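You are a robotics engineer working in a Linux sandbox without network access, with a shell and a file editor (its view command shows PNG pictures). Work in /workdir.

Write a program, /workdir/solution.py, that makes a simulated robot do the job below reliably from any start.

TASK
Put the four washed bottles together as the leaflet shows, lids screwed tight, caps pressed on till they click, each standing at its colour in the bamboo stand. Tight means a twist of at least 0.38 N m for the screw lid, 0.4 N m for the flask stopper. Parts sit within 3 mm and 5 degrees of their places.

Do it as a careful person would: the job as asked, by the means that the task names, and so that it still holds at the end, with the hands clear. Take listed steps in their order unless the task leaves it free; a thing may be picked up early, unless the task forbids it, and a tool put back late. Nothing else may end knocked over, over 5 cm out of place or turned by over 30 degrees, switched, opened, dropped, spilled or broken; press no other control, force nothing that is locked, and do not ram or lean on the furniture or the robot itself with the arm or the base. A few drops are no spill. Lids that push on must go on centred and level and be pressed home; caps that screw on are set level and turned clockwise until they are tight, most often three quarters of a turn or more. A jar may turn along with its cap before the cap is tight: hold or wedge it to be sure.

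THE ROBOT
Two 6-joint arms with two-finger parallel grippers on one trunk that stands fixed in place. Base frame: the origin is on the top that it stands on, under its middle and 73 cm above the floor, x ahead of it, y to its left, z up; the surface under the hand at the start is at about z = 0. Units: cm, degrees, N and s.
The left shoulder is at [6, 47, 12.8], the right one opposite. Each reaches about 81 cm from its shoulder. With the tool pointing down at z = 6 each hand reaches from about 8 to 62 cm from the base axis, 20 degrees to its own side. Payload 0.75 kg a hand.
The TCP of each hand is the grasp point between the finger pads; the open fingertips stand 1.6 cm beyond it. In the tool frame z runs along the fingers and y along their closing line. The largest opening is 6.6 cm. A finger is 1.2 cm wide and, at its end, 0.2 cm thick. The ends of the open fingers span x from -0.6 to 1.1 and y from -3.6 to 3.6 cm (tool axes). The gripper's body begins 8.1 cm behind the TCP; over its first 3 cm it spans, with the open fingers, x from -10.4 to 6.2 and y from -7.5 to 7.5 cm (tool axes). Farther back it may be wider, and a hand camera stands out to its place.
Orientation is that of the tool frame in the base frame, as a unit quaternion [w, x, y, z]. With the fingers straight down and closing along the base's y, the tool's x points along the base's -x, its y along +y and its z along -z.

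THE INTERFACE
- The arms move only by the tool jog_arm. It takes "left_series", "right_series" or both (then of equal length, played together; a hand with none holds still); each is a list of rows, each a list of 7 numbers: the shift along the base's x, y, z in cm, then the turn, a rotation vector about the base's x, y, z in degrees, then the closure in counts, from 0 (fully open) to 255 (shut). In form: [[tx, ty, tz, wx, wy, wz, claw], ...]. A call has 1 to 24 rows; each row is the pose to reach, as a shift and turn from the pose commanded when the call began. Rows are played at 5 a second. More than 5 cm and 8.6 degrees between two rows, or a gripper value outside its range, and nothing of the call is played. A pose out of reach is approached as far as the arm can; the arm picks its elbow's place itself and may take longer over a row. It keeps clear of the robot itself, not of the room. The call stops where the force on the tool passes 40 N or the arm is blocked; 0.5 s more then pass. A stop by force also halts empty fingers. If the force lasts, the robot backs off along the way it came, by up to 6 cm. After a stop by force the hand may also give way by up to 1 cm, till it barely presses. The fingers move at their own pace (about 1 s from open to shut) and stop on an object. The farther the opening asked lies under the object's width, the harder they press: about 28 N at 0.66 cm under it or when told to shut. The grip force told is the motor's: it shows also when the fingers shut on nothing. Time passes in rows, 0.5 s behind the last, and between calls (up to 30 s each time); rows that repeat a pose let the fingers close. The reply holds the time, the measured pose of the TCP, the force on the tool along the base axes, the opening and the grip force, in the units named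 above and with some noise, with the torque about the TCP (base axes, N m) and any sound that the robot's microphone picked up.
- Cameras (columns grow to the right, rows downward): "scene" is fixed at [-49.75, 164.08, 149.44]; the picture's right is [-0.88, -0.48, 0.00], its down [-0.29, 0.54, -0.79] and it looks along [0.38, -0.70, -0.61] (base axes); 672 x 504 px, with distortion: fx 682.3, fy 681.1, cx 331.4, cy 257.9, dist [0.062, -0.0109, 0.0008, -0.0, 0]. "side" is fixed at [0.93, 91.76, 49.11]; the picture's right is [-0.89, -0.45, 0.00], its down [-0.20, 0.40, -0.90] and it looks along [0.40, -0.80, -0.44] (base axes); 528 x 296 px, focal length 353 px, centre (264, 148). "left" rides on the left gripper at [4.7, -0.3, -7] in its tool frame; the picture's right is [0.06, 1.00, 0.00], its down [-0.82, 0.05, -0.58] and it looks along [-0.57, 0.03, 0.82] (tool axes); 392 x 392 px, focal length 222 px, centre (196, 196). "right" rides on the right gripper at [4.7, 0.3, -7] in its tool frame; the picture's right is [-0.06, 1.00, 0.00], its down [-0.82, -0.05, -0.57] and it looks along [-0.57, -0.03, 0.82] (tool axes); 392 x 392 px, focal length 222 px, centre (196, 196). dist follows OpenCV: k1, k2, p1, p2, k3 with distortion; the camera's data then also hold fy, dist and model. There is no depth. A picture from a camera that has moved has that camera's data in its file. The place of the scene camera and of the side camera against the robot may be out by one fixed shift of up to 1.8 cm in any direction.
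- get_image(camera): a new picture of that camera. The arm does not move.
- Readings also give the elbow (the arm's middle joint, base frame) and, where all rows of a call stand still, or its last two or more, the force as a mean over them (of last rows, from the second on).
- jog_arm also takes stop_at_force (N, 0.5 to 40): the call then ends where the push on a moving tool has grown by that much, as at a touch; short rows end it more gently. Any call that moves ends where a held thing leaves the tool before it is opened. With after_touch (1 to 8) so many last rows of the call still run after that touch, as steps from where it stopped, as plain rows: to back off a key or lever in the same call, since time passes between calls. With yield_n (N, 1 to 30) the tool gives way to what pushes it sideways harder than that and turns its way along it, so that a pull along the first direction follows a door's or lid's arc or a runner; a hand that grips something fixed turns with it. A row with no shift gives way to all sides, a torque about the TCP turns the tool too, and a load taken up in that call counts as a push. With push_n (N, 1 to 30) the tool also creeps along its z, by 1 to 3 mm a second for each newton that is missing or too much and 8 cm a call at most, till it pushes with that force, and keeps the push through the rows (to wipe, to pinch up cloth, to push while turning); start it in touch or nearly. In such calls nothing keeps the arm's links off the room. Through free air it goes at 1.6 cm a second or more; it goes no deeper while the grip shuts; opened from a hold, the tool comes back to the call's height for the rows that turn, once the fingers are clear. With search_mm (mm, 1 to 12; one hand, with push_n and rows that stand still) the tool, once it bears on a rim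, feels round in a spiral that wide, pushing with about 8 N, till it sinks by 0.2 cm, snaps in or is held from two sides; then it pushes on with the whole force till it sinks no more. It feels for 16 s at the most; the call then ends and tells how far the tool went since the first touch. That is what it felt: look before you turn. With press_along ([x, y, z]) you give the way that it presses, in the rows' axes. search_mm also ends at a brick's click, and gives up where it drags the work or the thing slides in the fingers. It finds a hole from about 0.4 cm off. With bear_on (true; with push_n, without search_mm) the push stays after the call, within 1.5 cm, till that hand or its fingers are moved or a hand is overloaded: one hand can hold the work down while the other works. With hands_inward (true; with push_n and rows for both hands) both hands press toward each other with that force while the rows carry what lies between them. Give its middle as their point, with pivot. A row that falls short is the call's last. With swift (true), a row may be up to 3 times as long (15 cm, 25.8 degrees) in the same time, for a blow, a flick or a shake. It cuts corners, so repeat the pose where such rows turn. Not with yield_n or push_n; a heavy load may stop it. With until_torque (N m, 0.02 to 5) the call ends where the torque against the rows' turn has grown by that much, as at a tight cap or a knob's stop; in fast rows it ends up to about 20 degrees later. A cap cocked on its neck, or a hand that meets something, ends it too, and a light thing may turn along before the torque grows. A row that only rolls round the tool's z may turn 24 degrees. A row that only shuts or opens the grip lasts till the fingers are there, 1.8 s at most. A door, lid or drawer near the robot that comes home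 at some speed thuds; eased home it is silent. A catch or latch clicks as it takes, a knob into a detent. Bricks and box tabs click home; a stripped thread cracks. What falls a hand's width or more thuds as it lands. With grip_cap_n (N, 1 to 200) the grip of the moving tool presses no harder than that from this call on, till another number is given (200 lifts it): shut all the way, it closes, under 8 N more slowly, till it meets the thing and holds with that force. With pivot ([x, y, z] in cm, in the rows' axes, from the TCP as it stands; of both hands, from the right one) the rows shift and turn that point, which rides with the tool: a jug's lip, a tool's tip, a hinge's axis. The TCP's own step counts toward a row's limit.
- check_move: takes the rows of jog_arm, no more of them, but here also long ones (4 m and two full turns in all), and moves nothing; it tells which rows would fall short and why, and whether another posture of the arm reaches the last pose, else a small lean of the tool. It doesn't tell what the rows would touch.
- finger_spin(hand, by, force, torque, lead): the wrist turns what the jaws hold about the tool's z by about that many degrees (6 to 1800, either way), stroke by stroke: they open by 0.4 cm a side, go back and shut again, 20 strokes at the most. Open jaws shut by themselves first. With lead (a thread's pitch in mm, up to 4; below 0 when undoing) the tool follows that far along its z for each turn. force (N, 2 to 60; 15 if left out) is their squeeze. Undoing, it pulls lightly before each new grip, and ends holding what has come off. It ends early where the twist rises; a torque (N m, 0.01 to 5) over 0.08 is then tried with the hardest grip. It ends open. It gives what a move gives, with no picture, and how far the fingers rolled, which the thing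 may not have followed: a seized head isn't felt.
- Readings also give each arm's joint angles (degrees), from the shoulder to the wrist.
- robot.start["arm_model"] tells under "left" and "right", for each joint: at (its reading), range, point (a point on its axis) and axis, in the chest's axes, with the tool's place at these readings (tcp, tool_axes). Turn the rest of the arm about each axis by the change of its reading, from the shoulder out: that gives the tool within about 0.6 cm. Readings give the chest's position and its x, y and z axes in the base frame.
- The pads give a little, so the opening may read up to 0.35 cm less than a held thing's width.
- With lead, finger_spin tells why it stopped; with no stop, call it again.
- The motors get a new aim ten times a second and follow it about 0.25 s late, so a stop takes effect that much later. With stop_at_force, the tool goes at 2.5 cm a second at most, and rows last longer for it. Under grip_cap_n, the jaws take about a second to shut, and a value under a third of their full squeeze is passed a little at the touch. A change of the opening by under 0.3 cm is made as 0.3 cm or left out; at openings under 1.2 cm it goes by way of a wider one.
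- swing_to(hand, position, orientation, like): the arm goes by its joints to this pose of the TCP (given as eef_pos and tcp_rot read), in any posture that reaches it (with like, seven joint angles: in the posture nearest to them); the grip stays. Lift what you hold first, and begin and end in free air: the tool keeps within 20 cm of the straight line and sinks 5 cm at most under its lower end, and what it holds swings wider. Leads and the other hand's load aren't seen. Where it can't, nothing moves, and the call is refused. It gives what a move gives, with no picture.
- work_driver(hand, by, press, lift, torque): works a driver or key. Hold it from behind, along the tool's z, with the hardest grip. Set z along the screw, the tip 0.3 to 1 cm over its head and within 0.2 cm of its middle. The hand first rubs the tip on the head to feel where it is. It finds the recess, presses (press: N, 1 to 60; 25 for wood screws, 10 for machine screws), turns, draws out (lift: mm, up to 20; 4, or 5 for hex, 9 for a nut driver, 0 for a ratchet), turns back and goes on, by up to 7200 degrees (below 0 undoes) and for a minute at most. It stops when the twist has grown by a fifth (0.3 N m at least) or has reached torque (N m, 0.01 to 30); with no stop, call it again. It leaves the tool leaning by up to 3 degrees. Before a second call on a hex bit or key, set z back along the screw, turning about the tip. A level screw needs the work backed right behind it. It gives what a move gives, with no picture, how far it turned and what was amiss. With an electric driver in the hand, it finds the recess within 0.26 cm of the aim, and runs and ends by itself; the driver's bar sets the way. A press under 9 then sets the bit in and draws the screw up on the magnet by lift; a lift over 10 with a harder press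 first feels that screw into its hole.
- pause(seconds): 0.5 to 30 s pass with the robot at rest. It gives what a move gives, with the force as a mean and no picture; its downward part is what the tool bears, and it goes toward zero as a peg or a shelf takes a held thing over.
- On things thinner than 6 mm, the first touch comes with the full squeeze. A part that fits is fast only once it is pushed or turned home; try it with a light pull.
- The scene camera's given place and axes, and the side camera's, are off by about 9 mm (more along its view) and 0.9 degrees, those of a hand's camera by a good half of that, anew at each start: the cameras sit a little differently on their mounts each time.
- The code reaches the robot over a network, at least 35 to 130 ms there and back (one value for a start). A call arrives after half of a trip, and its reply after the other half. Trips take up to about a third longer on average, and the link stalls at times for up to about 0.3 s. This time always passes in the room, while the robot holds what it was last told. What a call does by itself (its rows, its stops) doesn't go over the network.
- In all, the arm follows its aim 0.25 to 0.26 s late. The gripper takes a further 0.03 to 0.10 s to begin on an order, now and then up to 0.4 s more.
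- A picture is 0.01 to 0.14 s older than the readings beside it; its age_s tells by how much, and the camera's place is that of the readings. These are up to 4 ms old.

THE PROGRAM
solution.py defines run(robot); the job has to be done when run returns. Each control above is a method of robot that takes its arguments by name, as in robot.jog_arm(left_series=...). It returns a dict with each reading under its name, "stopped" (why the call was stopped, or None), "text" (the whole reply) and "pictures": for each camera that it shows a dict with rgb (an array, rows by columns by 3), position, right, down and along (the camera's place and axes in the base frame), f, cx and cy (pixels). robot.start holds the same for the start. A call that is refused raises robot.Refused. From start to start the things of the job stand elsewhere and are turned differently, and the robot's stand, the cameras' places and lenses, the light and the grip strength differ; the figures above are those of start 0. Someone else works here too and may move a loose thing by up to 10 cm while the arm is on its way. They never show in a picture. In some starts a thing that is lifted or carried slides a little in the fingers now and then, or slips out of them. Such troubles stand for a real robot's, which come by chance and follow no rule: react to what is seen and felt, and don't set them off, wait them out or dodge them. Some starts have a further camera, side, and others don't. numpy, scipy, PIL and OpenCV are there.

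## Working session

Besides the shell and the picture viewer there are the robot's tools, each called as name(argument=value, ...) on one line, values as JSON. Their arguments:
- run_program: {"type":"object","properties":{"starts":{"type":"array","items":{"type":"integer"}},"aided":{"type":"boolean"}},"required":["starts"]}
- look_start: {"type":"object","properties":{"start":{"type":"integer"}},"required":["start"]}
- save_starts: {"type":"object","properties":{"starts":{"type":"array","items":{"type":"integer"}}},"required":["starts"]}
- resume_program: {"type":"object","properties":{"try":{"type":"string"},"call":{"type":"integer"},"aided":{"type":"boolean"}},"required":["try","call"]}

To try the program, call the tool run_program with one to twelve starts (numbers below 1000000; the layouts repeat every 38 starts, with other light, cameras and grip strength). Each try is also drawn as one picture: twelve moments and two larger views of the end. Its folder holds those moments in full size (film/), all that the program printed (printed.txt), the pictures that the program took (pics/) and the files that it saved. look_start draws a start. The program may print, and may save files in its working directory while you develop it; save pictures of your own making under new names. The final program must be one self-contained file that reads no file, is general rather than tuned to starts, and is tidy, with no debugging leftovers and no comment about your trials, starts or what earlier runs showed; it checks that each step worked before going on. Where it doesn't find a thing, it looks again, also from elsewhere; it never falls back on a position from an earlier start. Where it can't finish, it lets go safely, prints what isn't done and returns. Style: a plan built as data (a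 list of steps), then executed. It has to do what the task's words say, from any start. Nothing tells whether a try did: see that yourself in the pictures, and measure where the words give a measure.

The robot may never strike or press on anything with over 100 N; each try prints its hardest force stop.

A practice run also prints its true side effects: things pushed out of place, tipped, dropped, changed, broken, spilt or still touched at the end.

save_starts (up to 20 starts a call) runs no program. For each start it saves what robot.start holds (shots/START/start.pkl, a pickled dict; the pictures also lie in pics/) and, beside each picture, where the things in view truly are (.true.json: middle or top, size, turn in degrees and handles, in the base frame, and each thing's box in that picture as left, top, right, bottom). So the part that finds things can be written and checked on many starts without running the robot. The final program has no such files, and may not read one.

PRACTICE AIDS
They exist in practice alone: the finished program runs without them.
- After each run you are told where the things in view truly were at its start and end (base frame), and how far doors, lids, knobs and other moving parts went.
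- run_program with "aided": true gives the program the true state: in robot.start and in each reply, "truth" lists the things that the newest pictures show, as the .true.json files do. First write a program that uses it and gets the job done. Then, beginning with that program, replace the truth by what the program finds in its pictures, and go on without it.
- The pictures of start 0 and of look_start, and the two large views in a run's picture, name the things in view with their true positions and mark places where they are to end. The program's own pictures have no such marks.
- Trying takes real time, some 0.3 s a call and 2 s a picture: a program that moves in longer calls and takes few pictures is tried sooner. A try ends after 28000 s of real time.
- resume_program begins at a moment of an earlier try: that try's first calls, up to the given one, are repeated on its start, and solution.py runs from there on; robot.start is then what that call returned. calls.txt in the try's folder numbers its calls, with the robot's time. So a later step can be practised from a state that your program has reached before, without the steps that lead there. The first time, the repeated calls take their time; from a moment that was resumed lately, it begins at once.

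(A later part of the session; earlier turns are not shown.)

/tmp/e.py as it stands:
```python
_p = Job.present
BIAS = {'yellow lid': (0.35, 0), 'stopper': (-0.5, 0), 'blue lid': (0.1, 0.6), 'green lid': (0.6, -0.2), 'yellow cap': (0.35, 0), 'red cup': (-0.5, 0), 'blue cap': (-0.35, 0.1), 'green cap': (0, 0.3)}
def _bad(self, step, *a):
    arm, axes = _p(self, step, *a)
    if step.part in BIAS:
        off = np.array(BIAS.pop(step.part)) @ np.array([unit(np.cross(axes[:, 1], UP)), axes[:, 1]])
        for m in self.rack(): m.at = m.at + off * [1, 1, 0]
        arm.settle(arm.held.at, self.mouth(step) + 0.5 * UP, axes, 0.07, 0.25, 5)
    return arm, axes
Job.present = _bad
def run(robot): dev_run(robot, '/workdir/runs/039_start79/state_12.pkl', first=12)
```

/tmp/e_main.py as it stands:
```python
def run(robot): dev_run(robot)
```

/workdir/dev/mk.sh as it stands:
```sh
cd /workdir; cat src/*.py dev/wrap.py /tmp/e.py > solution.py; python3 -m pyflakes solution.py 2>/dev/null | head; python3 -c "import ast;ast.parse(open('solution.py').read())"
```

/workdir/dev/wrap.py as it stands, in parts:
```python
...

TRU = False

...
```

run_program(starts=[91,92,93,94,95,96,97,98,99,100,101,102])

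```text
start 91: the program ran to its end; ended at 1460 s after 1060 calls; force stops 0; side effects: none; picture: runs/044_start91/film.png
truly, at the start (base frame, cm): bamboo bottle stand middle [39.5, -5.0, 1.7], turned -90.0 degrees; infuser bottle middle [45.3, 27.0, 8.0], turned -102.0 degrees; fruit basket middle [6.0, -23.1, 4.9], turned -125.0 degrees; pip sieve middle [48.1, -18.8, 1.3], turned 10.0 degrees; mixer bottle middle [41.6, -50.2, 7.5], turned 149.0 degrees; wire mixing ball middle [18.9, 4.6, 1.8], turned -112.0 degrees; strainer middle [48.7, -33.7, 1.3], turned -172.0 degrees; tea flask middle [45.3, 36.3, 8.3], turned 70.0 degrees; tea basket middle [32.3, 42.6, 3.6], turned 51.0 degrees; filter bottle middle [57.1, -37.5, 8.5], turned -110.0 degrees; filter holder middle [26.3, 4.7, 4.1], turned -87.0 degrees; carbon filter middle [27.7, -45.9, 2.6], turned -117.0 degrees; screw lid middle [39.3, -30.8, 2.3], turned -78.0 degrees; spout cap middle [24.3, 16.5, 1.0], turned 30.0 degrees; screw lid middle [46.0, 19.1, 2.2], turned 92.0 degrees; spout cap middle [24.9, -14.7, 1.0], turned -148.0 degrees
truly, at the end (base frame, cm): bamboo bottle stand middle [39.5, -5.0, 1.7], turned -90.0 degrees; infuser bottle middle [39.7, 8.5, 8.8], turned 134.0 degrees; fruit basket middle [39.8, 8.6, 13.2], turned 173.0 degrees; pip sieve middle [39.8, 8.6, 18.3], turned -38.0 degrees; mixer bottle middle [39.9, -0.5, 8.3], turned 160.0 degrees; wire mixing ball middle [39.7, -1.2, 3.0], turned 5.0 degrees; strainer middle [39.9, -0.5, 15.7], turned 177.0 degrees; tea flask middle [39.7, -9.6, 9.1], turned -68.0 degrees; tea basket middle [39.7, -9.6, 14.9], turned -48.0 degrees; filter bottle middle [39.6, -18.5, 9.3], turned -117.0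 degrees; filter holder middle [39.7, -18.5, 14.9], turned -157.0 degrees; carbon filter middle [39.8, -18.4, 18.0], turned -112.0 degrees; screw lid middle [39.7, 8.5, 17.8], turned 140.0 degrees; spout cap middle [39.7, 8.5, 19.6], turned 41.0 degrees; screw lid middle [39.9, -0.5, 16.7], turned -44.0 degrees; spout cap middle [39.9, -0.5, 18.4], turned -153.0 degrees
Trouble: the tea basket could not be taken.
All steps are done.

start 92: the program ran to its end; ended at 1092 s after 785 calls; force stops 0; side effects: none; picture: runs/044_start92/film.png
truly, at the start (base frame, cm): bamboo bottle stand middle [37.7, 6.5, 1.7], turned -86.0 degrees; infuser bottle middle [50.2, 34.4, 8.0], turned -86.0 degrees; fruit basket middle [52.5, -38.0, 4.9], turned -172.0 degrees; pip sieve middle [24.4, 6.9, 1.3], turned -47.0 degrees; mixer bottle middle [42.4, -28.0, 7.5], turned -133.0 degrees; wire mixing ball middle [27.3, 31.8, 1.8], turned -101.0 degrees; strainer middle [43.6, -43.2, 1.3], turned 81.0 degrees; tea flask middle [64.1, 40.8, 8.3], turned 169.0 degrees; tea basket middle [38.4, 32.5, 3.6], turned 34.0 degrees; filter bottle middle [54.6, -24.6, 8.5], turned 175.0 degrees; filter holder middle [50.0, 55.3, 4.1], turned -12.0 degrees; carbon filter middle [48.1, 1.6, 2.6], turned 166.0 degrees; screw lid middle [28.7, -25.1, 2.3], turned 175.0 degrees; spout cap middle [21.4, 22.5, 1.0], turned 60.0 degrees; screw lid middle [15.7, 31.2, 2.2], turned -110.0 degrees; spout cap middle [22.7, -3.0, 1.0], turned -162.0 degrees
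truly, at the end (base frame, cm): bamboo bottle stand middle [37.8, 6.5, 1.7], turned -86.0 degrees; infuser bottle middle [37.3, 20.0, 8.8], turned 160.0 degrees; fruit basket middle [37.3, 20.0, 13.2], turned -163.0 degrees; pip sieve middle [37.2, 20.0, 18.3], turned -111.0 degrees; mixer bottle middle [37.8, 11.1, 8.3], turned -172.0 degrees; wire mixing ball middle [37.5, 10.8, 3.0], turned 161.0 degrees; tea flask middle [38.5, 2.0, 9.1], turned 52.0 degrees; tea basket middle [38.4, 1.9, 14.9], turned -65.0 degrees; filter bottle middle [39.1, -7.0, 9.3], turned 77.0 degrees; filter holder middle [39.2, -7.0, 14.9], turned 154.0 degrees; carbon filter middle [39.2, -7.0, 18.0], turned 93.0 degrees; screw lid middle [37.3, 20.0, 17.8], turned 56.0 degrees; spout cap middle [37.3, 20.0, 19.6], turned 77.0 degrees; screw lid middle [37.8, 11.1, 16.7], turned 107.0 degrees; spout cap middle [37.8, 11.1, 18.4], turned -139.0 degrees; flask stopper middle [38.5, 2.0, 17.4], turned 10.0 degrees
All steps are done.

start 93: the program ran to its end; ended at 1500 s after 1097 calls; force stops 0; side effects: none; picture: runs/044_start93/film.png
truly, at the start (base frame, cm): bamboo bottle stand middle [40.5, 5.8, 1.7], turned -88.0 degrees; infuser bottle middle [56.3, 31.4, 8.0], turned 77.0 degrees; fruit basket middle [43.5, -20.1, 4.9], turned 43.0 degrees; pip sieve middle [30.7, -3.1, 1.3], turned 140.0 degrees; mixer bottle middle [53.5, -40.8, 7.5], turned -151.0 degrees; wire mixing ball middle [22.6, -4.4, 1.8], turned -98.0 degrees; strainer middle [44.2, -38.6, 1.3], turned -66.0 degrees; tea flask middle [60.5, 40.7, 8.3], turned 54.0 degrees; tea basket middle [24.6, 41.7, 3.6], turned -149.0 degrees; filter bottle middle [57.1, -23.5, 8.5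], turned 62.0 degrees; filter holder middle [10.3, 19.1, 4.1], turned -168.0 degrees; carbon filter middle [35.1, -29.0, 2.6], turned 128.0 degrees; screw lid middle [34.2, -21.0, 2.3], turned -170.0 degrees; spout cap middle [23.8, 22.0, 1.0], turned -97.0 degrees; screw lid middle [35.7, 34.3, 2.2], turned -32.0 degrees; spout cap middle [20.8, -15.4, 1.0], turned 100.0 degrees
truly, at the end (base frame, cm): bamboo bottle stand middle [39.5, 5.6, 1.7], turned -92.0 degrees; infuser bottle middle [40.2, 19.0, 8.8], turned -2.0 degrees; fruit basket middle [40.2, 19.0, 13.2], turned 57.0 degrees; pip sieve middle [40.2, 19.0, 18.3], turned 105.0 degrees; mixer bottle middle [40.1, 10.1, 8.3], turned 155.0 degrees; wire mixing ball middle [39.5, 10.0, 3.0], turned 100.0 degrees; tea flask middle [39.7, 1.0, 9.1], turned -87.0 degrees; tea basket middle [39.7, 1.0, 14.9], turned 156.0 degrees; filter bottle middle [39.5, -7.9, 9.3], turned -42.0 degrees; filter holder middle [39.6, -8.0, 14.9], turned 23.0 degrees; carbon filter middle [39.5, -8.0, 18.0], turned 16.0 degrees; screw lid middle [40.2, 19.0, 17.8], turned 104.0 degrees; spout cap middle [40.2, 19.0, 19.6], turned -82.0 degrees; screw lid middle [40.1, 10.1, 16.7], turned 121.0 degrees; spout cap middle [40.1, 10.1, 18.4], turned 129.0 degrees; flask stopper middle [39.7, 1.0, 17.4], turned 55.0 degrees
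Trouble: the yellow lid is not seen at its place.
All steps are done.

start 94: the program ran to its end; ended at 1129 s after 849 calls; force stops 0; side effects: none; picture: runs/044_start94/film.png
truly, at the start (base frame, cm): bamboo bottle stand middle [37.7, -6.9, 1.7], turned -87.0 degrees; infuser bottle middle [34.8, 18.8, 8.0], turned 37.0 degrees; fruit basket middle [52.0, -31.3, 4.9], turned 178.0 degrees; pip sieve middle [27.7, -4.4, 1.3], turned 13.0 degrees; mixer bottle middle [50.9, -44.8, 7.5], turned 20.0 degrees; wire mixing ball middle [26.0, 39.6, 1.8], turned -43.0 degrees; strainer middle [41.3, -51.3, 1.3], turned -33.0 degrees; tea flask middle [49.4, 39.6, 8.3], turned 23.0 degrees; tea basket middle [45.1, 26.2, 3.6], turned 141.0 degrees; filter bottle middle [50.1, -21.3, 8.5], turned -91.0 degrees; filter holder middle [47.8, 18.8, 4.1], turned -157.0 degrees; carbon filter middle [15.8, -34.3, 2.6], turned -171.0 degrees; screw lid middle [31.7, -35.8, 2.3], turned 134.0 degrees; spout cap middle [15.9, -2.2, 1.0], turned -106.0 degrees; screw lid middle [20.5, 9.2, 2.2], turned -94.0 degrees; spout cap middle [19.9, -11.6, 1.0], turned -169.0 degrees
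truly, at the end (base frame, cm): bamboo bottle stand middle [37.7, -6.9, 1.7], turned -87.0 degrees; infuser bottle middle [37.5, 6.6, 8.8], turned -82.0 degrees; fruit basket middle [37.5, 6.6, 13.2], turned 103.0 degrees; pip sieve middle [37.5, 6.6, 18.3], turned -84.0 degrees; mixer bottle middle [37.7, -2.3, 8.3], turned -16.0 degrees; wire mixing ball middle [37.0, -2.3, 3.0], turned 65.0 degrees; strainer middle [37.8, -2.4, 15.7], turned -61.0 degrees; tea flask middle [38.1, -11.4, 9.1], turned -149.0 degrees; tea basket middle [38.1, -11.4, 14.9], turned -67.0 degrees; filter bottle middle [38.7, -20.3, 9.3], turned -129.0 degrees; filter holder middle [38.7, -20.2, 14.9], turned 80.0 degrees; carbon filter middle [38.7, -20.2, 18.0], turned 130.0 degrees; screw lid middle [37.5, 6.6, 17.8], turned -35.0 degrees; spout cap middle [37.5, 6.6, 19.6], turned -80.0 degrees; screw lid middle [37.7, -2.3, 16.7], turned 71.0 degrees; spout cap middle [37.7, -2.3, 18.4], turned 177.0 degrees
All steps are done.

start 95: the program ran to its end; ended at 1156 s after 825 calls; force stops 0; side effects: none; picture: runs/044_start95/film.png
truly, at the start (base frame, cm): bamboo bottle stand middle [39.1, 13.5, 1.7], turned 90.0 degrees; infuser bottle middle [59.2, 36.7, 8.0], turned -20.0 degrees; fruit basket middle [46.6, -33.3, 4.9], turned 113.0 degrees; pip sieve middle [11.1, 2.4, 1.3], turned -145.0 degrees; mixer bottle middle [36.5, -33.6, 7.5], turned -28.0 degrees; wire mixing ball middle [25.4, 14.7, 1.8], turned -169.0 degrees; strainer middle [14.0, -30.0, 1.3], turned -65.0 degrees; tea flask middle [52.4, 47.6, 8.3], turned -65.0 degrees; tea basket middle [43.4, 39.2, 3.6], turned 154.0 degrees; filter bottle middle [45.8, -16.1, 8.5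], turned -14.0 degrees; filter holder middle [38.8, 47.2, 4.1], turned 78.0 degrees; carbon filter middle [27.5, 1.0, 2.6], turned -29.0 degrees; screw lid middle [37.0, -23.6, 2.3], turned 153.0 degrees; spout cap middle [24.5, 27.0, 1.0], turned -10.0 degrees; screw lid middle [30.8, 38.4, 2.2], turned 76.0 degrees; spout cap middle [20.2, 5.1, 1.0], turned -138.0 degrees
truly, at the end (base frame, cm): bamboo bottle stand middle [39.1, 13.5, 1.7], turned 90.0 degrees; infuser bottle middle [38.9, -0.1, 8.8], turned -131.0 degrees; fruit basket middle [39.0, -0.1, 13.2], turned 52.0 degrees; pip sieve middle [39.0, 0.0, 18.3], turned 145.0 degrees; mixer bottle middle [39.0, 9.0, 8.3], turned -66.0 degrees; wire mixing ball middle [38.4, 8.9, 3.0], turned 140.0 degrees; strainer middle [38.9, 9.0, 15.7], turned -65.0 degrees; tea flask middle [38.7, 18.0, 9.1], turned 138.0 degrees; tea basket middle [38.7, 18.0, 14.9], turned 12.0 degrees; filter bottle middle [38.9, 27.0, 9.3], turned 3.0 degrees; filter holder middle [38.9, 26.9, 14.9], turned -16.0 degrees; carbon filter middle [38.9, 26.9, 18.0], turned -57.0 degrees; screw lid middle [38.9, -0.1, 17.8], turned -21.0 degrees; spout cap middle [38.9, -0.1, 19.6], turned -17.0 degrees; screw lid middle [39.0, 9.0, 16.7], turned -109.0 degrees; spout cap middle [39.0, 9.0, 18.4], turned -119.0 degrees
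All steps are done.

start 96: the program ran to its end; ended at 1134 s after 827 calls; force stops 0; side effects: none; picture: runs/044_start96/film.png
truly, at the start (base frame, cm): bamboo bottle stand middle [43.6, 6.8, 1.7], turned -90.0 degrees; infuser bottle middle [44.3, 34.8, 8.0], turned -47.0 degrees; fruit basket middle [27.5, -31.2, 4.9], turned 18.0 degrees; pip sieve middle [38.4, -18.2, 1.3], turned -158.0 degrees; mixer bottle middle [55.6, -35.3, 7.5], turned 124.0 degrees; wire mixing ball middle [28.5, 9.2, 1.8], turned 88.0 degrees; strainer middle [35.2, -26.8, 1.3], turned -6.0 degrees; tea flask middle [62.5, 34.7, 8.3], turned -117.0 degrees; tea basket middle [33.4, 24.7, 3.6], turned 29.0 degrees; filter bottle middle [58.4, -25.8, 8.5], turned 147.0 degrees; filter holder middle [39.7, 46.3, 4.1], turned 167.0 degrees; carbon filter middle [32.6, -11.1, 2.6], turned 3.0 degrees; screw lid middle [23.5, -20.6, 2.3], turned -92.0 degrees; spout cap middle [15.9, 7.3, 1.0], turned -16.0 degrees; screw lid middle [21.7, 36.7, 2.2], turned 117.0 degrees; spout cap middle [19.3, -2.6, 1.0], turned 177.0 degrees
truly, at the end (base frame, cm): bamboo bottle stand middle [43.6, 6.8, 1.7], turned -90.0 degrees; infuser bottle middle [43.8, 20.3, 8.8], turned -154.0 degrees; fruit basket middle [43.9, 20.2, 13.2], turned -10.0 degrees; pip sieve middle [43.9, 20.2, 18.3], turned -159.0 degrees; mixer bottle middle [43.9, 11.3, 8.3], turned 93.0 degrees; wire mixing ball middle [43.5, 11.2, 3.0], turned 8.0 degrees; strainer middle [44.0, 11.3, 15.7], turned -36.0 degrees; tea flask middle [44.1, 2.3, 9.1], turned 162.0 degrees; tea basket middle [44.1, 2.4, 14.9], turned -25.0 degrees; filter bottle middle [44.0, -6.8, 9.3], turned 140.0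 degrees; filter holder middle [44.0, -6.8, 14.9], turned 82.0 degrees; carbon filter middle [44.0, -6.7, 18.0], turned -30.0 degrees; screw lid middle [43.8, 20.3, 17.8], turned 125.0 degrees; spout cap middle [43.8, 20.3, 19.6], turned 25.0 degrees; screw lid middle [43.9, 11.3, 16.7], turned -50.0 degrees; spout cap middle [43.9, 11.3, 18.4], turned -150.0 degrees
All steps are done.

start 97: the program ran to its end; ended at 1026 s after 781 calls; force stops 0; side effects: none; picture: runs/044_start97/film.png
truly, at the start (base frame, cm): bamboo bottle stand middle [39.5, 15.0, 1.7], turned -90.0 degrees; infuser bottle middle [48.5, 46.5, 8.0], turned 28.0 degrees; fruit basket middle [11.6, -3.3, 4.9], turned -11.0 degrees; pip sieve middle [25.0, 24.6, 1.3], turned -166.0 degrees; mixer bottle middle [57.5, -20.7, 7.5], turned -52.0 degrees; wire mixing ball middle [49.9, 21.3, 1.8], turned 167.0 degrees; strainer middle [20.8, -16.5, 1.3], turned -166.0 degrees; tea flask middle [52.4, 58.5, 8.3], turned -164.0 degrees; tea basket middle [31.0, 38.2, 3.6], turned 96.0 degrees; filter bottle middle [47.6, -19.9, 8.5], turned 169.0 degrees; filter holder middle [38.9, 45.1, 4.1], turned 95.0 degrees; carbon filter middle [33.7, -35.2, 2.6], turned 12.0 degrees; screw lid middle [30.3, -16.7, 2.3], turned -91.0 degrees; spout cap middle [30.5, 31.5, 1.0], turned -176.0 degrees; screw lid middle [25.6, 46.2, 2.2], turned -66.0 degrees; spout cap middle [28.2, 14.2, 1.0], turned -173.0 degrees
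truly, at the end (base frame, cm): bamboo bottle stand middle [39.5, 15.0, 1.7], turned -90.0 degrees; infuser bottle middle [39.9, 28.5, 8.8], turned -41.0 degrees; fruit basket middle [39.9, 28.4, 13.1], turned -30.0 degrees; pip sieve middle [39.9, 28.3, 18.3], turned 172.0 degrees; mixer bottle middle [39.9, 19.5, 8.3], turned -26.0 degrees; wire mixing ball middle [39.6, 20.1, 3.0], turned 107.0 degrees; strainer middle [40.0, 19.4, 15.7], turned 175.0 degrees; tea flask middle [39.9, 10.4, 9.1], turned 88.0 degrees; tea basket middle [39.9, 10.5, 14.9], turned 27.0 degrees; filter bottle middle [39.9, 1.5, 9.3], turned 116.0 degrees; filter holder middle [39.9, 1.5, 14.9], turned -30.0 degrees; carbon filter middle [39.8, 1.5, 18.0], turned -33.0 degrees; screw lid middle [39.9, 28.5, 17.8], turned 169.0 degrees; spout cap middle [39.9, 28.5, 19.6], turned -172.0 degrees; screw lid middle [39.9, 19.5, 16.7], turned 112.0 degrees; spout cap middle [39.9, 19.5, 18.4], turned -142.0 degrees
All steps are done.

start 98: the program ran to its end; ended at 1101 s after 809 calls; force stops 0; side effects: none; picture: runs/044_start98/film.png
truly, at the start (base frame, cm): bamboo bottle stand middle [36.2, -11.0, 1.7], turned -91.0 degrees; infuser bottle middle [38.6, 13.9, 8.0], turned -149.0 degrees; fruit basket middle [36.7, -46.6, 4.9], turned -164.0 degrees; pip sieve middle [16.2, -21.8, 1.3], turned 112.0 degrees; mixer bottle middle [45.1, -50.7, 7.5], turned -91.0 degrees; wire mixing ball middle [22.6, -6.1, 1.8], turned 174.0 degrees; strainer middle [27.2, -59.3, 1.3], turned -107.0 degrees; tea flask middle [47.1, 17.7, 8.3], turned -5.0 degrees; tea basket middle [23.8, 45.0, 3.6], turned -165.0 degrees; filter bottle middle [38.6, -38.2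, 8.5], turned -95.0 degrees; filter holder middle [28.8, 15.6, 4.1], turned -43.0 degrees; carbon filter middle [6.1, -12.6, 2.6], turned -94.0 degrees; screw lid middle [23.4, -39.9, 2.3], turned 15.0 degrees; spout cap middle [16.5, 12.9, 1.0], turned 120.0 degrees; screw lid middle [10.1, 26.9, 2.2], turned -4.0 degrees; spout cap middle [20.2, -12.4, 1.0], turned -41.0 degrees
truly, at the end (base frame, cm): bamboo bottle stand middle [36.2, -11.0, 1.7], turned -92.0 degrees; infuser bottle middle [37.0, 2.5, 8.8], turned 94.0 degrees; fruit basket middle [37.0, 2.5, 13.2], turned 146.0 degrees; pip sieve middle [37.0, 2.4, 18.3], turned 8.0 degrees; mixer bottle middle [36.7, -6.5, 8.3], turned -111.0 degrees; wire mixing ball middle [36.5, -6.3, 3.0], turned -35.0 degrees; strainer middle [36.8, -6.6, 15.7], turned -108.0 degrees; tea flask middle [36.2, -15.6, 9.1], turned -139.0 degrees; tea basket middle [36.3, -15.6, 14.9], turned -15.0 degrees; filter bottle middle [36.1, -24.5, 9.3], turned -111.0 degrees; filter holder middle [36.1, -24.5, 14.9], turned -110.0 degrees; carbon filter middle [36.1, -24.5, 18.0], turned -155.0 degrees; screw lid middle [37.0, 2.5, 17.8], turned 136.0 degrees; spout cap middle [37.0, 2.5, 19.6], turned 138.0 degrees; screw lid middle [36.7, -6.5, 16.7], turned 151.0 degrees; spout cap middle [36.7, -6.5, 18.4], turned -55.0 degrees
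All steps are done.

start 99: the program ran to its end; ended at 1181 s after 852 calls; force stops 0; side effects: none; picture: runs/044_start99/film.png
truly, at the start (base frame, cm): bamboo bottle stand middle [39.9, 0.9, 1.7], turned -94.0 degrees; infuser bottle middle [63.2, 33.8, 8.0], turned 13.0 degrees; fruit basket middle [31.7, -50.2, 4.9], turned -38.0 degrees; pip sieve middle [23.0, 3.9, 1.3], turned 61.0 degrees; mixer bottle middle [51.6, -31.2, 7.5], turned 70.0 degrees; wire mixing ball middle [20.7, 13.7, 1.8], turned 41.0 degrees; strainer middle [29.7, -27.5, 1.3], turned 7.0 degrees; tea flask middle [46.2, 27.9, 8.3], turned 54.0 degrees; tea basket middle [23.1, 20.7, 3.6], turned -34.0 degrees; filter bottle middle [38.9, -31.0, 8.5], turned -13.0 degrees; filter holder middle [65.4, 46.3, 4.1], turned -75.0 degrees; carbon filter middle [36.4, -23.5, 2.6], turned -160.0 degrees; screw lid middle [25.8, -19.4, 2.3], turned -83.0 degrees; spout cap middle [30.9, 31.7, 1.0], turned -101.0 degrees; screw lid middle [16.7, 29.8, 2.2], turned 87.0 degrees; spout cap middle [16.2, 5.9, 1.0], turned -57.0 degrees
truly, at the end (base frame, cm): bamboo bottle stand middle [39.9, 0.9, 1.7], turned -95.0 degrees; infuser bottle middle [41.2, 14.3, 8.8], turned -68.0 degrees; fruit basket middle [41.2, 14.3, 13.2], turned 33.0 degrees; pip sieve middle [41.3, 14.2, 18.3], turned 36.0 degrees; mixer bottle middle [40.6, 5.4, 8.3], turned -117.0 degrees; strainer middle [40.6, 5.3, 15.7], turned 126.0 degrees; tea flask middle [39.9, -3.7, 9.1], turned -5.0 degrees; tea basket middle [39.8, -3.7, 14.9], turned -86.0 degrees; filter bottle middle [39.2, -12.7, 9.3], turned -26.0 degrees; filter holder middle [39.2, -12.6, 14.9], turned 125.0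 degrees; carbon filter middle [39.2, -12.7, 18.0], turned -167.0 degrees; screw lid middle [41.2, 14.3, 17.8], turned 161.0 degrees; spout cap middle [41.2, 14.3, 19.6], turned -113.0 degrees; screw lid middle [40.6, 5.4, 16.7], turned 141.0 degrees; spout cap middle [40.6, 5.4, 18.4], turned -32.0 degrees; flask cup middle [39.9, -3.7, 17.7], turned 123.0 degrees
All steps are done.

start 100: the program ran to its end; ended at 1062 s after 796 calls; force stops 0; side effects: none; picture: runs/044_start100/film.png
truly, at the start (base frame, cm): bamboo bottle stand middle [37.4, 15.1, 1.7], turned -94.0 degrees; infuser bottle middle [50.9, 45.1, 8.0], turned -6.0 degrees; fruit basket middle [19.7, -30.5, 4.9], turned 65.0 degrees; pip sieve middle [47.5, 7.9, 1.3], turned 179.0 degrees; mixer bottle middle [60.8, -19.5, 7.5], turned -150.0 degrees; wire mixing ball middle [23.0, 47.0, 1.8], turned -168.0 degrees; strainer middle [28.9, -33.2, 1.3], turned 101.0 degrees; tea flask middle [64.0, 52.7, 8.3], turned -84.0 degrees; tea basket middle [19.8, 28.6, 3.6], turned -23.0 degrees; filter bottle middle [30.5, -21.1, 8.5], turned 95.0 degrees; filter holder middle [23.1, 53.2, 4.1], turned -1.0 degrees; carbon filter middle [10.9, -8.7, 2.6], turned -92.0 degrees; screw lid middle [34.2, -12.1, 2.3], turned -106.0 degrees; spout cap middle [17.0, 19.4, 1.0], turned 5.0 degrees; screw lid middle [33.9, 44.6, 2.2], turned -40.0 degrees; spout cap middle [25.6, 17.7, 1.0], turned 41.0 degrees
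truly, at the end (base frame, cm): bamboo bottle stand middle [37.4, 15.1, 1.7], turned -94.0 degrees; infuser bottle middle [38.7, 28.6, 8.8], turned -118.0 degrees; fruit basket middle [38.8, 28.6, 13.2], turned 45.0 degrees; pip sieve middle [38.8, 28.5, 18.3], turned 114.0 degrees; mixer bottle middle [38.0, 19.7, 8.3], turned 156.0 degrees; strainer middle [38.0, 19.7, 15.7], turned 54.0 degrees; tea flask middle [37.3, 10.7, 9.1], turned 174.0 degrees; tea basket middle [37.4, 10.6, 14.9], turned -62.0 degrees; filter bottle middle [36.7, 1.6, 9.3], turned -141.0 degrees; filter holder middle [36.7, 1.6, 14.9], turned -44.0 degrees; carbon filter middle [36.6, 1.6, 18.0], turned 103.0 degrees; screw lid middle [38.7, 28.6, 17.8], turned 109.0 degrees; spout cap middle [38.7, 28.6, 19.6], turned 45.0 degrees; screw lid middle [38.0, 19.7, 16.7], turned 65.0 degrees; spout cap middle [38.0, 19.7, 18.4], turned 71.0 degrees; flask stopper middle [37.3, 10.7, 17.4], turned 15.0 degrees
All steps are done.

start 101: the program ran to its end; ended at 1125 s after 857 calls; force stops 0; side effects: none; picture: runs/044_start101/film.png
truly, at the start (base frame, cm): bamboo bottle stand middle [37.1, -3.0, 1.7], turned -91.0 degrees; infuser bottle middle [48.0, 19.2, 8.0], turned -154.0 degrees; fruit basket middle [48.4, 1.5, 4.9], turned 129.0 degrees; pip sieve middle [17.6, 11.0, 1.3], turned 159.0 degrees; mixer bottle middle [61.5, -41.5, 7.5], turned 142.0 degrees; wire mixing ball middle [21.3, -4.6, 1.8], turned 67.0 degrees; strainer middle [36.8, -47.6, 1.3], turned 134.0 degrees; tea flask middle [34.3, 48.6, 8.3], turned 54.0 degrees; tea basket middle [11.7, 30.5, 3.6], turned -38.0 degrees; filter bottle middle [45.8, -31.9, 8.5], turned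 -130.0 degrees; filter holder middle [45.8, 28.5, 4.1], turned -90.0 degrees; carbon filter middle [27.8, -25.2, 2.6], turned 152.0 degrees; screw lid middle [19.4, -31.9, 2.3], turned 146.0 degrees; spout cap middle [26.5, 2.3, 1.0], turned 148.0 degrees; screw lid middle [19.6, 21.4, 2.2], turned -147.0 degrees; spout cap middle [14.3, -14.9, 1.0], turned 33.0 degrees
truly, at the end (base frame, cm): bamboo bottle stand middle [37.1, -3.0, 1.7], turned -91.0 degrees; infuser bottle middle [37.6, 10.6, 8.8], turned 132.0 degrees; fruit basket middle [37.7, 10.6, 13.1], turned 54.0 degrees; mixer bottle middle [37.6, 1.5, 8.3], turned 112.0 degrees; tea flask middle [37.3, -7.6, 9.1], turned -64.0 degrees; filter bottle middle [37.0, -16.5, 9.3], turned -154.0 degrees; filter holder middle [36.9, -16.4, 14.9], turned 146.0 degrees; carbon filter middle [37.0, -16.4, 18.0], turned 103.0 degrees; screw lid middle [37.6, 10.6, 17.8], turned 44.0 degrees; spout cap middle [37.6, 10.6, 19.6], turned 165.0 degrees; screw lid middle [37.6, 1.5, 16.7], turned 58.0 degrees; spout cap middle [37.6, 1.5, 18.4], turned 59.0 degrees; flask stopper middle [37.3, -7.6, 17.4], turned -48.0 degrees; flask cup middle [37.3, -7.6, 17.7], turned -157.0 degrees; screw lid middle [37.0, -16.5, 18.8], turned -161.0 degrees; spout cap middle [37.0, -16.5, 20.6], turned 74.0 degrees
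All steps are done.

start 102: the program ran to its end; ended at 1072 s after 811 calls; force stops 0; side effects: none; picture: runs/044_start102/film.png
truly, at the start (base frame, cm): bamboo bottle stand middle [38.3, 4.7, 1.7], turned -90.0 degrees; infuser bottle middle [43.6, 33.4, 8.0], turned -111.0 degrees; fruit basket middle [24.8, 12.6, 4.9], turned -154.0 degrees; pip sieve middle [27.2, 3.3, 1.3], turned -58.0 degrees; mixer bottle middle [33.2, -31.2, 7.5], turned 153.0 degrees; wire mixing ball middle [14.9, 6.2, 1.8], turned 43.0 degrees; strainer middle [35.9, -47.0, 1.3], turned -102.0 degrees; tea flask middle [36.2, 44.3, 8.3], turned -42.0 degrees; tea basket middle [15.1, 15.2, 3.6], turned 169.0 degrees; filter bottle middle [47.2, -24.9, 8.5], turned -87.0 degrees; filter holder middle [7.8, 28.2, 4.1], turned -82.0 degrees; carbon filter middle [29.4, -22.4, 2.6], turned 105.0 degrees; screw lid middle [25.7, -14.6, 2.3], turned -29.0 degrees; spout cap middle [18.4, 24.8, 1.0], turned -94.0 degrees; screw lid middle [33.1, 29.2, 2.2], turned -175.0 degrees; spout cap middle [28.6, -5.0, 1.0], turned -112.0 degrees
truly, at the end (base frame, cm): bamboo bottle stand middle [38.3, 4.7, 1.7], turned -90.0 degrees; infuser bottle middle [38.8, 18.3, 8.8], turned 140.0 degrees; fruit basket middle [38.7, 18.2, 13.2], turned 138.0 degrees; pip sieve middle [38.7, 18.3, 18.3], turned -110.0 degrees; mixer bottle middle [38.6, 9.3, 8.3], turned 91.0 degrees; wire mixing ball middle [38.9, 8.6, 3.0], turned -38.0 degrees; strainer middle [38.6, 9.2, 15.7], turned -134.0 degrees; tea flask middle [38.7, 0.2, 9.1], turned 136.0 degrees; tea basket middle [38.7, 0.3, 14.9], turned 50.0 degrees; filter bottle middle [38.7, -8.8, 9.3], turned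 -110.0 degrees; filter holder middle [38.7, -8.8, 14.9], turned -26.0 degrees; carbon filter middle [38.6, -8.8, 18.0], turned 69.0 degrees; screw lid middle [38.8, 18.3, 17.8], turned 149.0 degrees; spout cap middle [38.8, 18.3, 19.6], turned -80.0 degrees; screw lid middle [38.6, 9.3, 16.7], turned -23.0 degrees; spout cap middle [38.6, 9.3, 18.4], turned -140.0 degrees
All steps are done.
```

```bash
cd /workdir; cmp solution.py dev/final_v2.py && echo "solution = final_v2"; ls runs/044_start91 runs/044_start91/film; cat dev/ends.py; python3 dev/ends.py 044; for s in 91 93; do cat runs/044_start$s/printed.txt; done; head -c 700 runs/044_start91/calls.txt
```

```text
solution = final_v2
runs/044_start91:
calls.txt
film
film.png
pics
printed.txt
solution.py

runs/044_start91/film:
00_0s.png
01_52s.png
02_96s.png
03_164s.png
04_228s.png
05_355s.png
06_489s.png
07_707s.png
08_829s.png
09_1024s.png
10_1198s.png
11_1460s.png
import cv2,glob,sys,numpy as np
T=[]
for run in sorted(glob.glob(f'/workdir/runs/{sys.argv[1]}_start*'),key=lambda p:int(p.split('start')[1])):
    im=cv2.imread(sorted(glob.glob(run+'/film/*'))[-1]); h=cv2.cvtColor(im,cv2.COLOR_BGR2HSV)
    m=((h[...,1]>130)&(h[...,2]>60)&((h[...,0]<5)|(h[...,0]>174))).astype(np.uint8); n,l,s,c=cv2.connectedComponentsWithStats(cv2.dilate(m,np.ones((3,3))))
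    H,W=im.shape[:2]; k=1+np.argmax(s[1:,4]*np.exp(-((c[1:]-[W/2,H/2])**2).sum(1)/(W/4)**2)); x,y=c[k].astype(int); r=W//8
    x=min(max(x,r),W-r); y=min(max(y,r),H-r)
    t=cv2.resize(im[y-int(r*.75):y+int(r*.75),x-r:x+r],(380,285),interpolation=cv2.INTER_CUBIC); cv2.putText(t,run.split('start')[1],(4,20),0,.7,(0,255,255),2); T.append(t)
while len(T)%4: T.append(T[0]*0)
cv2.imwrite('/tmp/m.png',np.vstack([np.hstack(T[i:i+4]) for i in range(0,len(T),4)]))
Trouble: the tea basket could not be taken.
All steps are done.
Trouble: the yellow lid is not seen at its place.
All steps are done.
1 4.6 s jog_arm
2 7.8 s jog_arm
3 9.4 s jog_arm
4 9.4 s get_image
5 11.5 s jog_arm
6 11.6 s get_image
7 13.6 s jog_arm
8 13.7 s get_image
9 15.7 s jog_arm
10 15.8 s get_image
11 18.1 s jog_arm
12 18.1 s get_image
13 20.4 s jog_arm
14 20.5 s get_image
15 22.7 s jog_arm
16 22.8 s get_image
17 26.8 s jog_arm
18 26.9 s get_image
19 29.2 s jog_arm
20 29.2 s get_image
21 30.9 s jog_arm
22 31.0 s get_image
23 33.0 s jog_arm
24 33.1 s get_image
25 35.1 s jog_arm
26 35.2 s get_image
27 38.7 s jog_arm
28 40.7 s jog_arm
29 40.8 s get_image
30 42.9 s jog_arm
31 42.9 s get_image
32 45.0 s jog_arm
33 45.0 s get_image
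34 47.1 s jog_arm
35 47.1 s get_image
36 49.4 s jog_arm
37 49.5 s get_image
38 51.7 s jog
```

View /tmp/m.png

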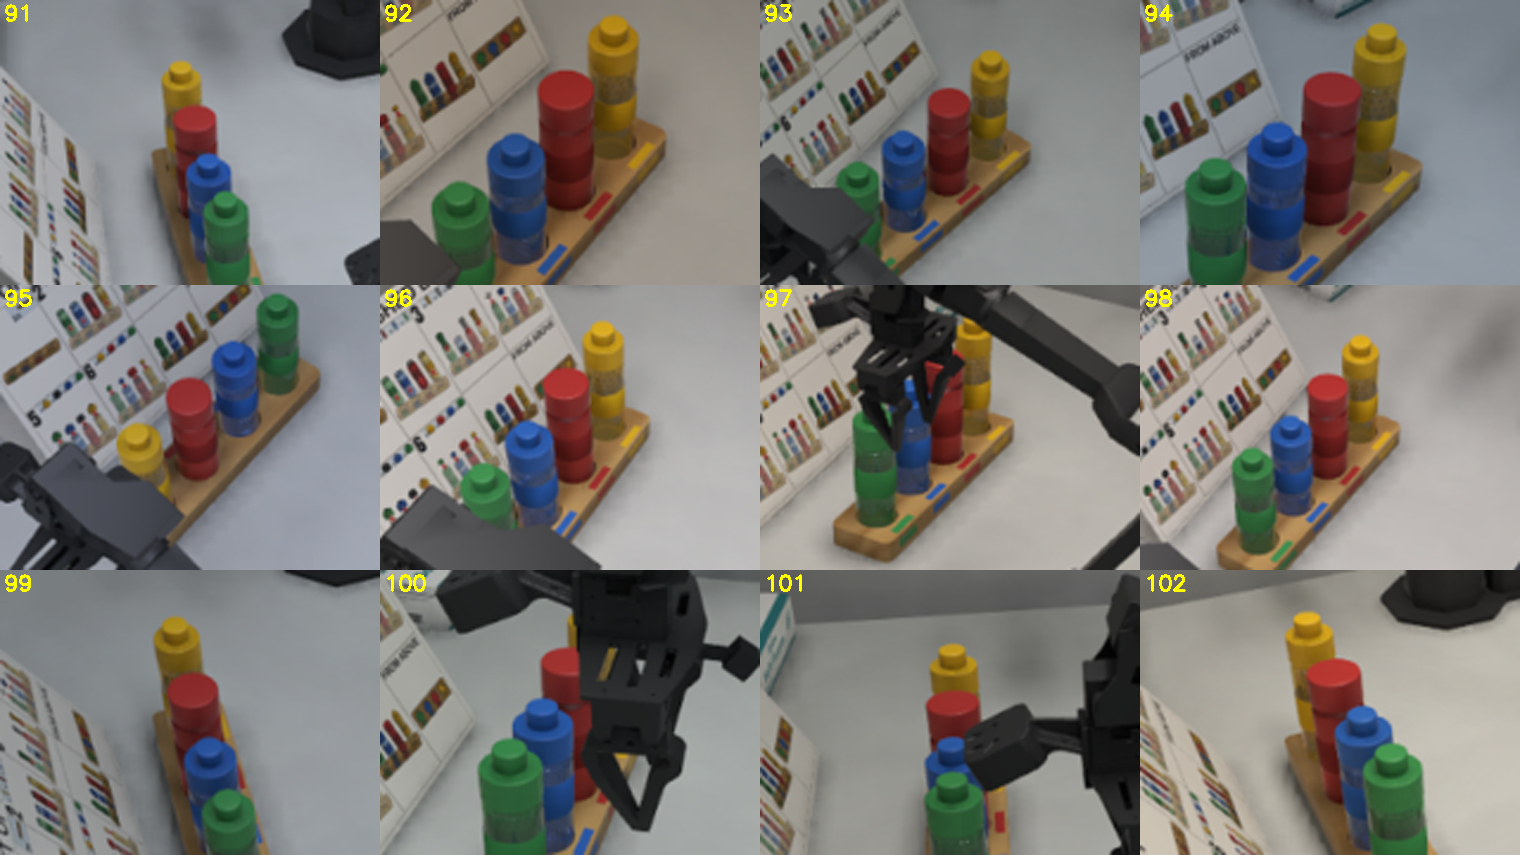

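```bash
cd /workdir; cat > /tmp/seq.py <<'E'
import sys,glob,os,cv2,numpy as np
run,t0,t1,n=sys.argv[1],float(sys.argv[2]),float(sys.argv[3]),int(sys.argv[4])
C=[l.split() for l in open(run+'/calls.txt') if 'get_image' in l]; P=sorted(glob.glob(run+'/pics/*.png'),key=lambda p:int(os.path.basename(p).split('_')[0]))[-len(C):]
S=[(c,p) for c,p in zip(C,P) if t0<=float(c[1])<=t1]; print(len(S))
S=[S[i] for i in sorted(set(np.linspace(0,len(S)-1,n).astype(int)))]; T=[]
for c,p in S:
    im=cv2.resize(cv2.imread(p)[::-1,::-1],(220,220),interpolation=cv2.INTER_AREA); cv2.putText(im,f'{c[0]} {float(c[1]):.0f}s {os.path.basename(p).split("_")[1][0]}',(3,14),0,.5,(0,255,0),1); T.append(im)
while len(T)%8: T.append(T[0]*0)
cv2.imwrite(sys.argv[5],np.vstack([np.hstack(T[i:i+8]) for i in range(0,len(T),8)]))
E
python3 /tmp/seq.py runs/044_start91 225 620 40 /tmp/a.png; python3 /tmp/seq.py runs/044_start93 400 1500 40 /tmp/b.png
```

```text
87
118
```

View /tmp/a.png

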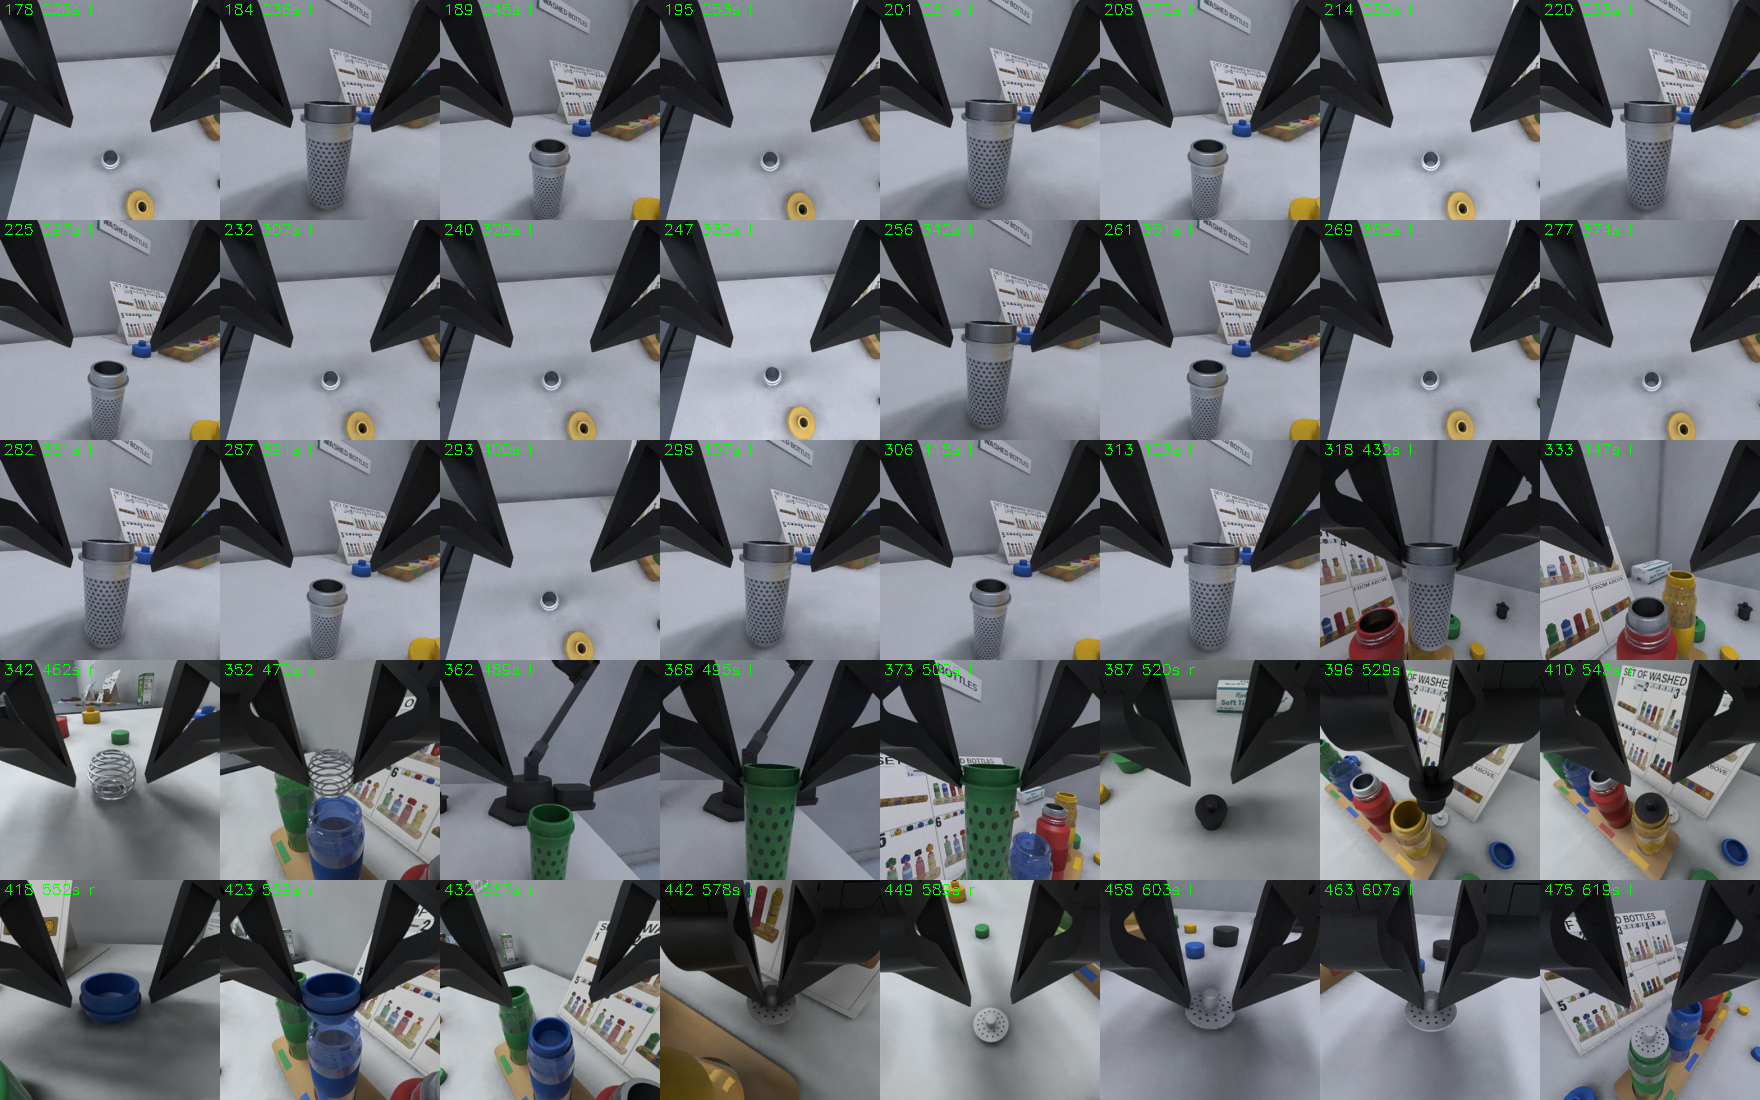

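View /tmp/b.png

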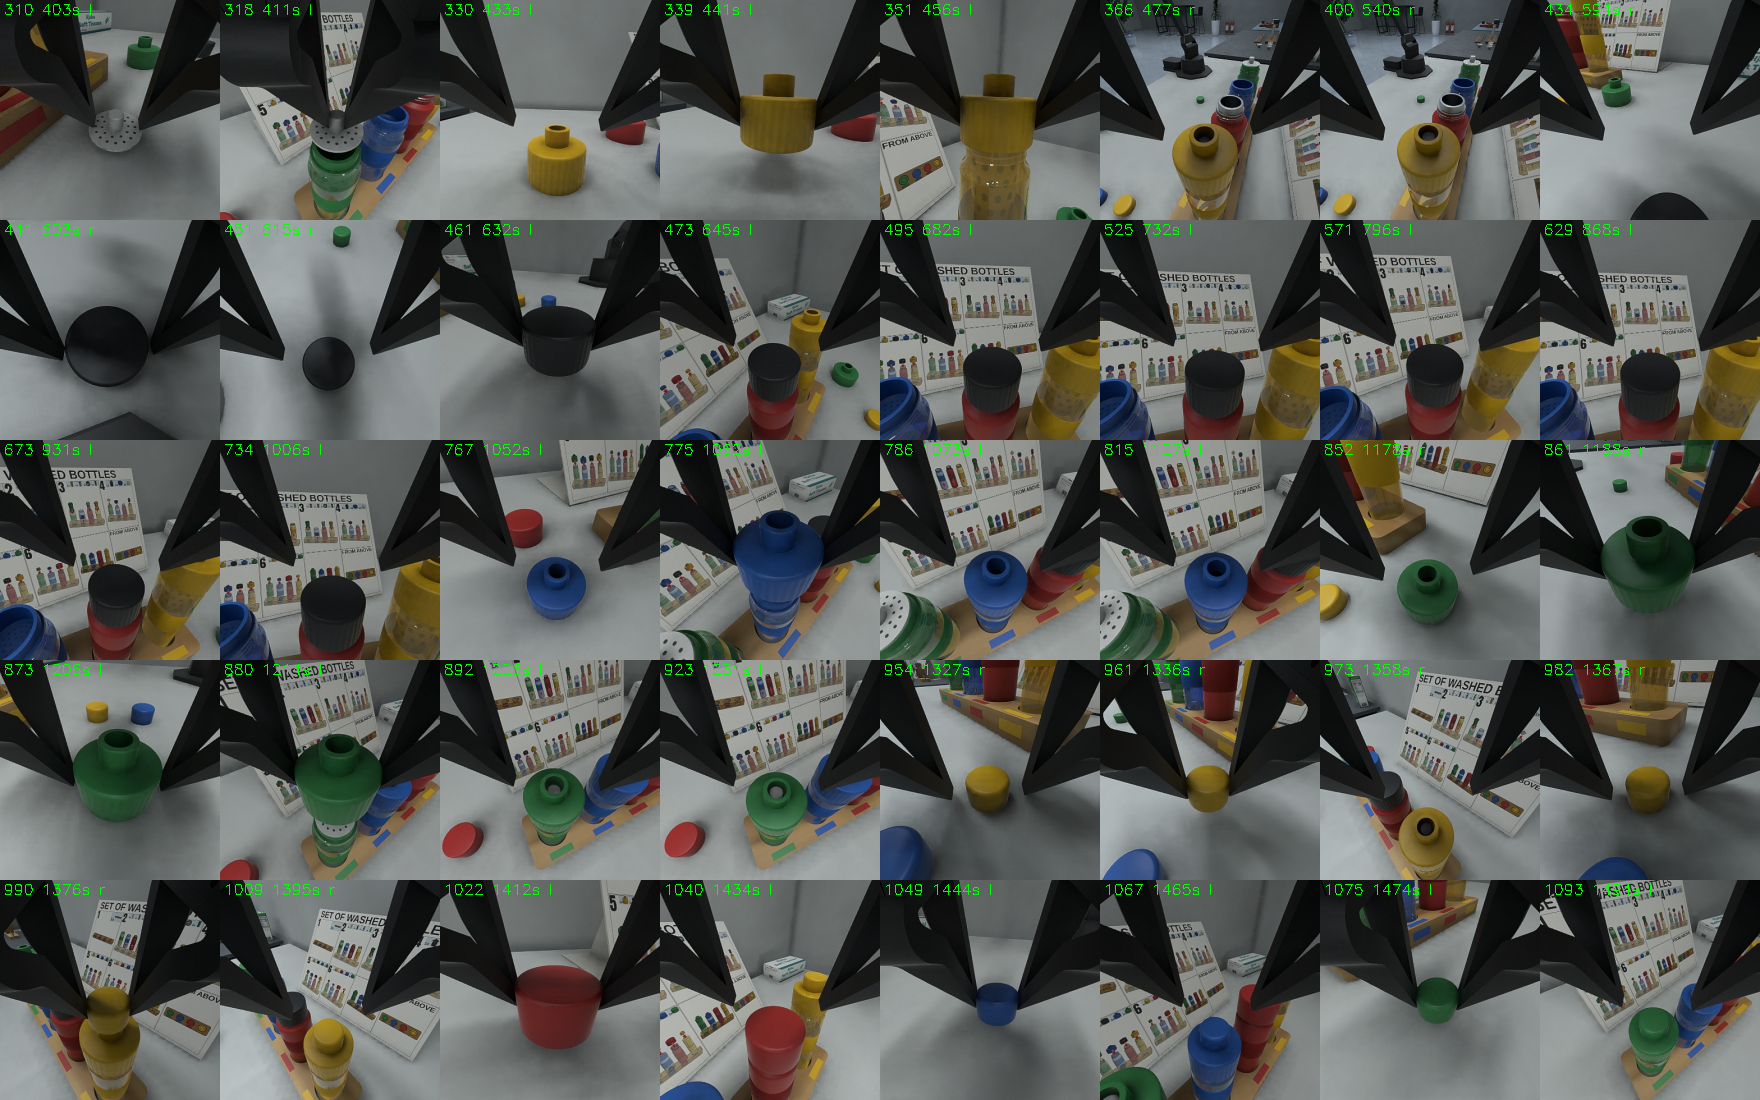

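```bash
cd /workdir; cat dev/v2.py | head -30; python3 dev/v2.py 037 2>&1 | tail -14 | cut -c1-190; cp /tmp/e_main.py /tmp/e.py; sh dev/mk.sh; sed -i 's/^TRU = False/TRU = True/' solution.py; cp solution.py /tmp/dev_sol.py
```

```text
import sys,glob,re
for run in sorted(glob.glob(f'/workdir/runs/{sys.argv[1]}_start*'),key=lambda p:int(p.split('start')[1])):
    N=open(run+'/notes.txt').read()
    tw=[max(map(float,re.findall(r'twist \S+ (\S+)',b))or[0],default=0) for b in re.split('STEP',N) if 'twist' in b]
    print(run.split('start')[1],'tw',tw,'rounds',len(re.findall(r'twist 9.60',N)),'snaps',len(re.findall('snap|click',N)),'thuds',len(re.findall('thud',N)),'lowers',len(re.findall(' lower ',N)),'searches',len(re.findall('search',N.split('== state 00')[-1])))
67 tw [0.68, 0.84, 0.7, 0.72] rounds 5 snaps 4 thuds 1 lowers 32 searches 1
68 tw [0.68, 0.73, 0.73, 0.78] rounds 8 snaps 4 thuds 1 lowers 33 searches 1
69 tw [0.87, 0.75, 0.67, 0.72] rounds 6 snaps 4 thuds 1 lowers 32 searches 1
70 tw [0.78, 0.67, 0.74, 0.83] rounds 4 snaps 4 thuds 1 lowers 33 searches 0
71 tw [0.78, 0.74, 0.7, 0.7] rounds 4 snaps 4 thuds 1 lowers 32 searches 0
72 tw [0.69, 0.89, 0.76, 0.91] rounds 4 snaps 4 thuds 1 lowers 31 searches 1
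73 tw [0.77, 0.75, 0.73, 0.73] rounds 5 snaps 4 thuds 1 lowers 56 searches 1
74 tw [0.94, 0.71, 0.77, 0.85] rounds 5 snaps 4 thuds 1 lowers 33 searches 1
75 tw [0.76, 1.0, 0.68, 0.81] rounds 4 snaps 4 thuds 1 lowers 32 searches 0
76 tw [0.82, 0.74, 0.82, 0.82] rounds 4 snaps 4 thuds 1 lowers 48 searches 2
77 tw [0.67, 0.82, 0.71, 0.69] rounds 4 snaps 4 thuds 1 lowers 31 searches 0
78 tw [0.75, 0.68, 0.75, 0.77] rounds 8 snaps 4 thuds 1 lowers 31 searches 1
```

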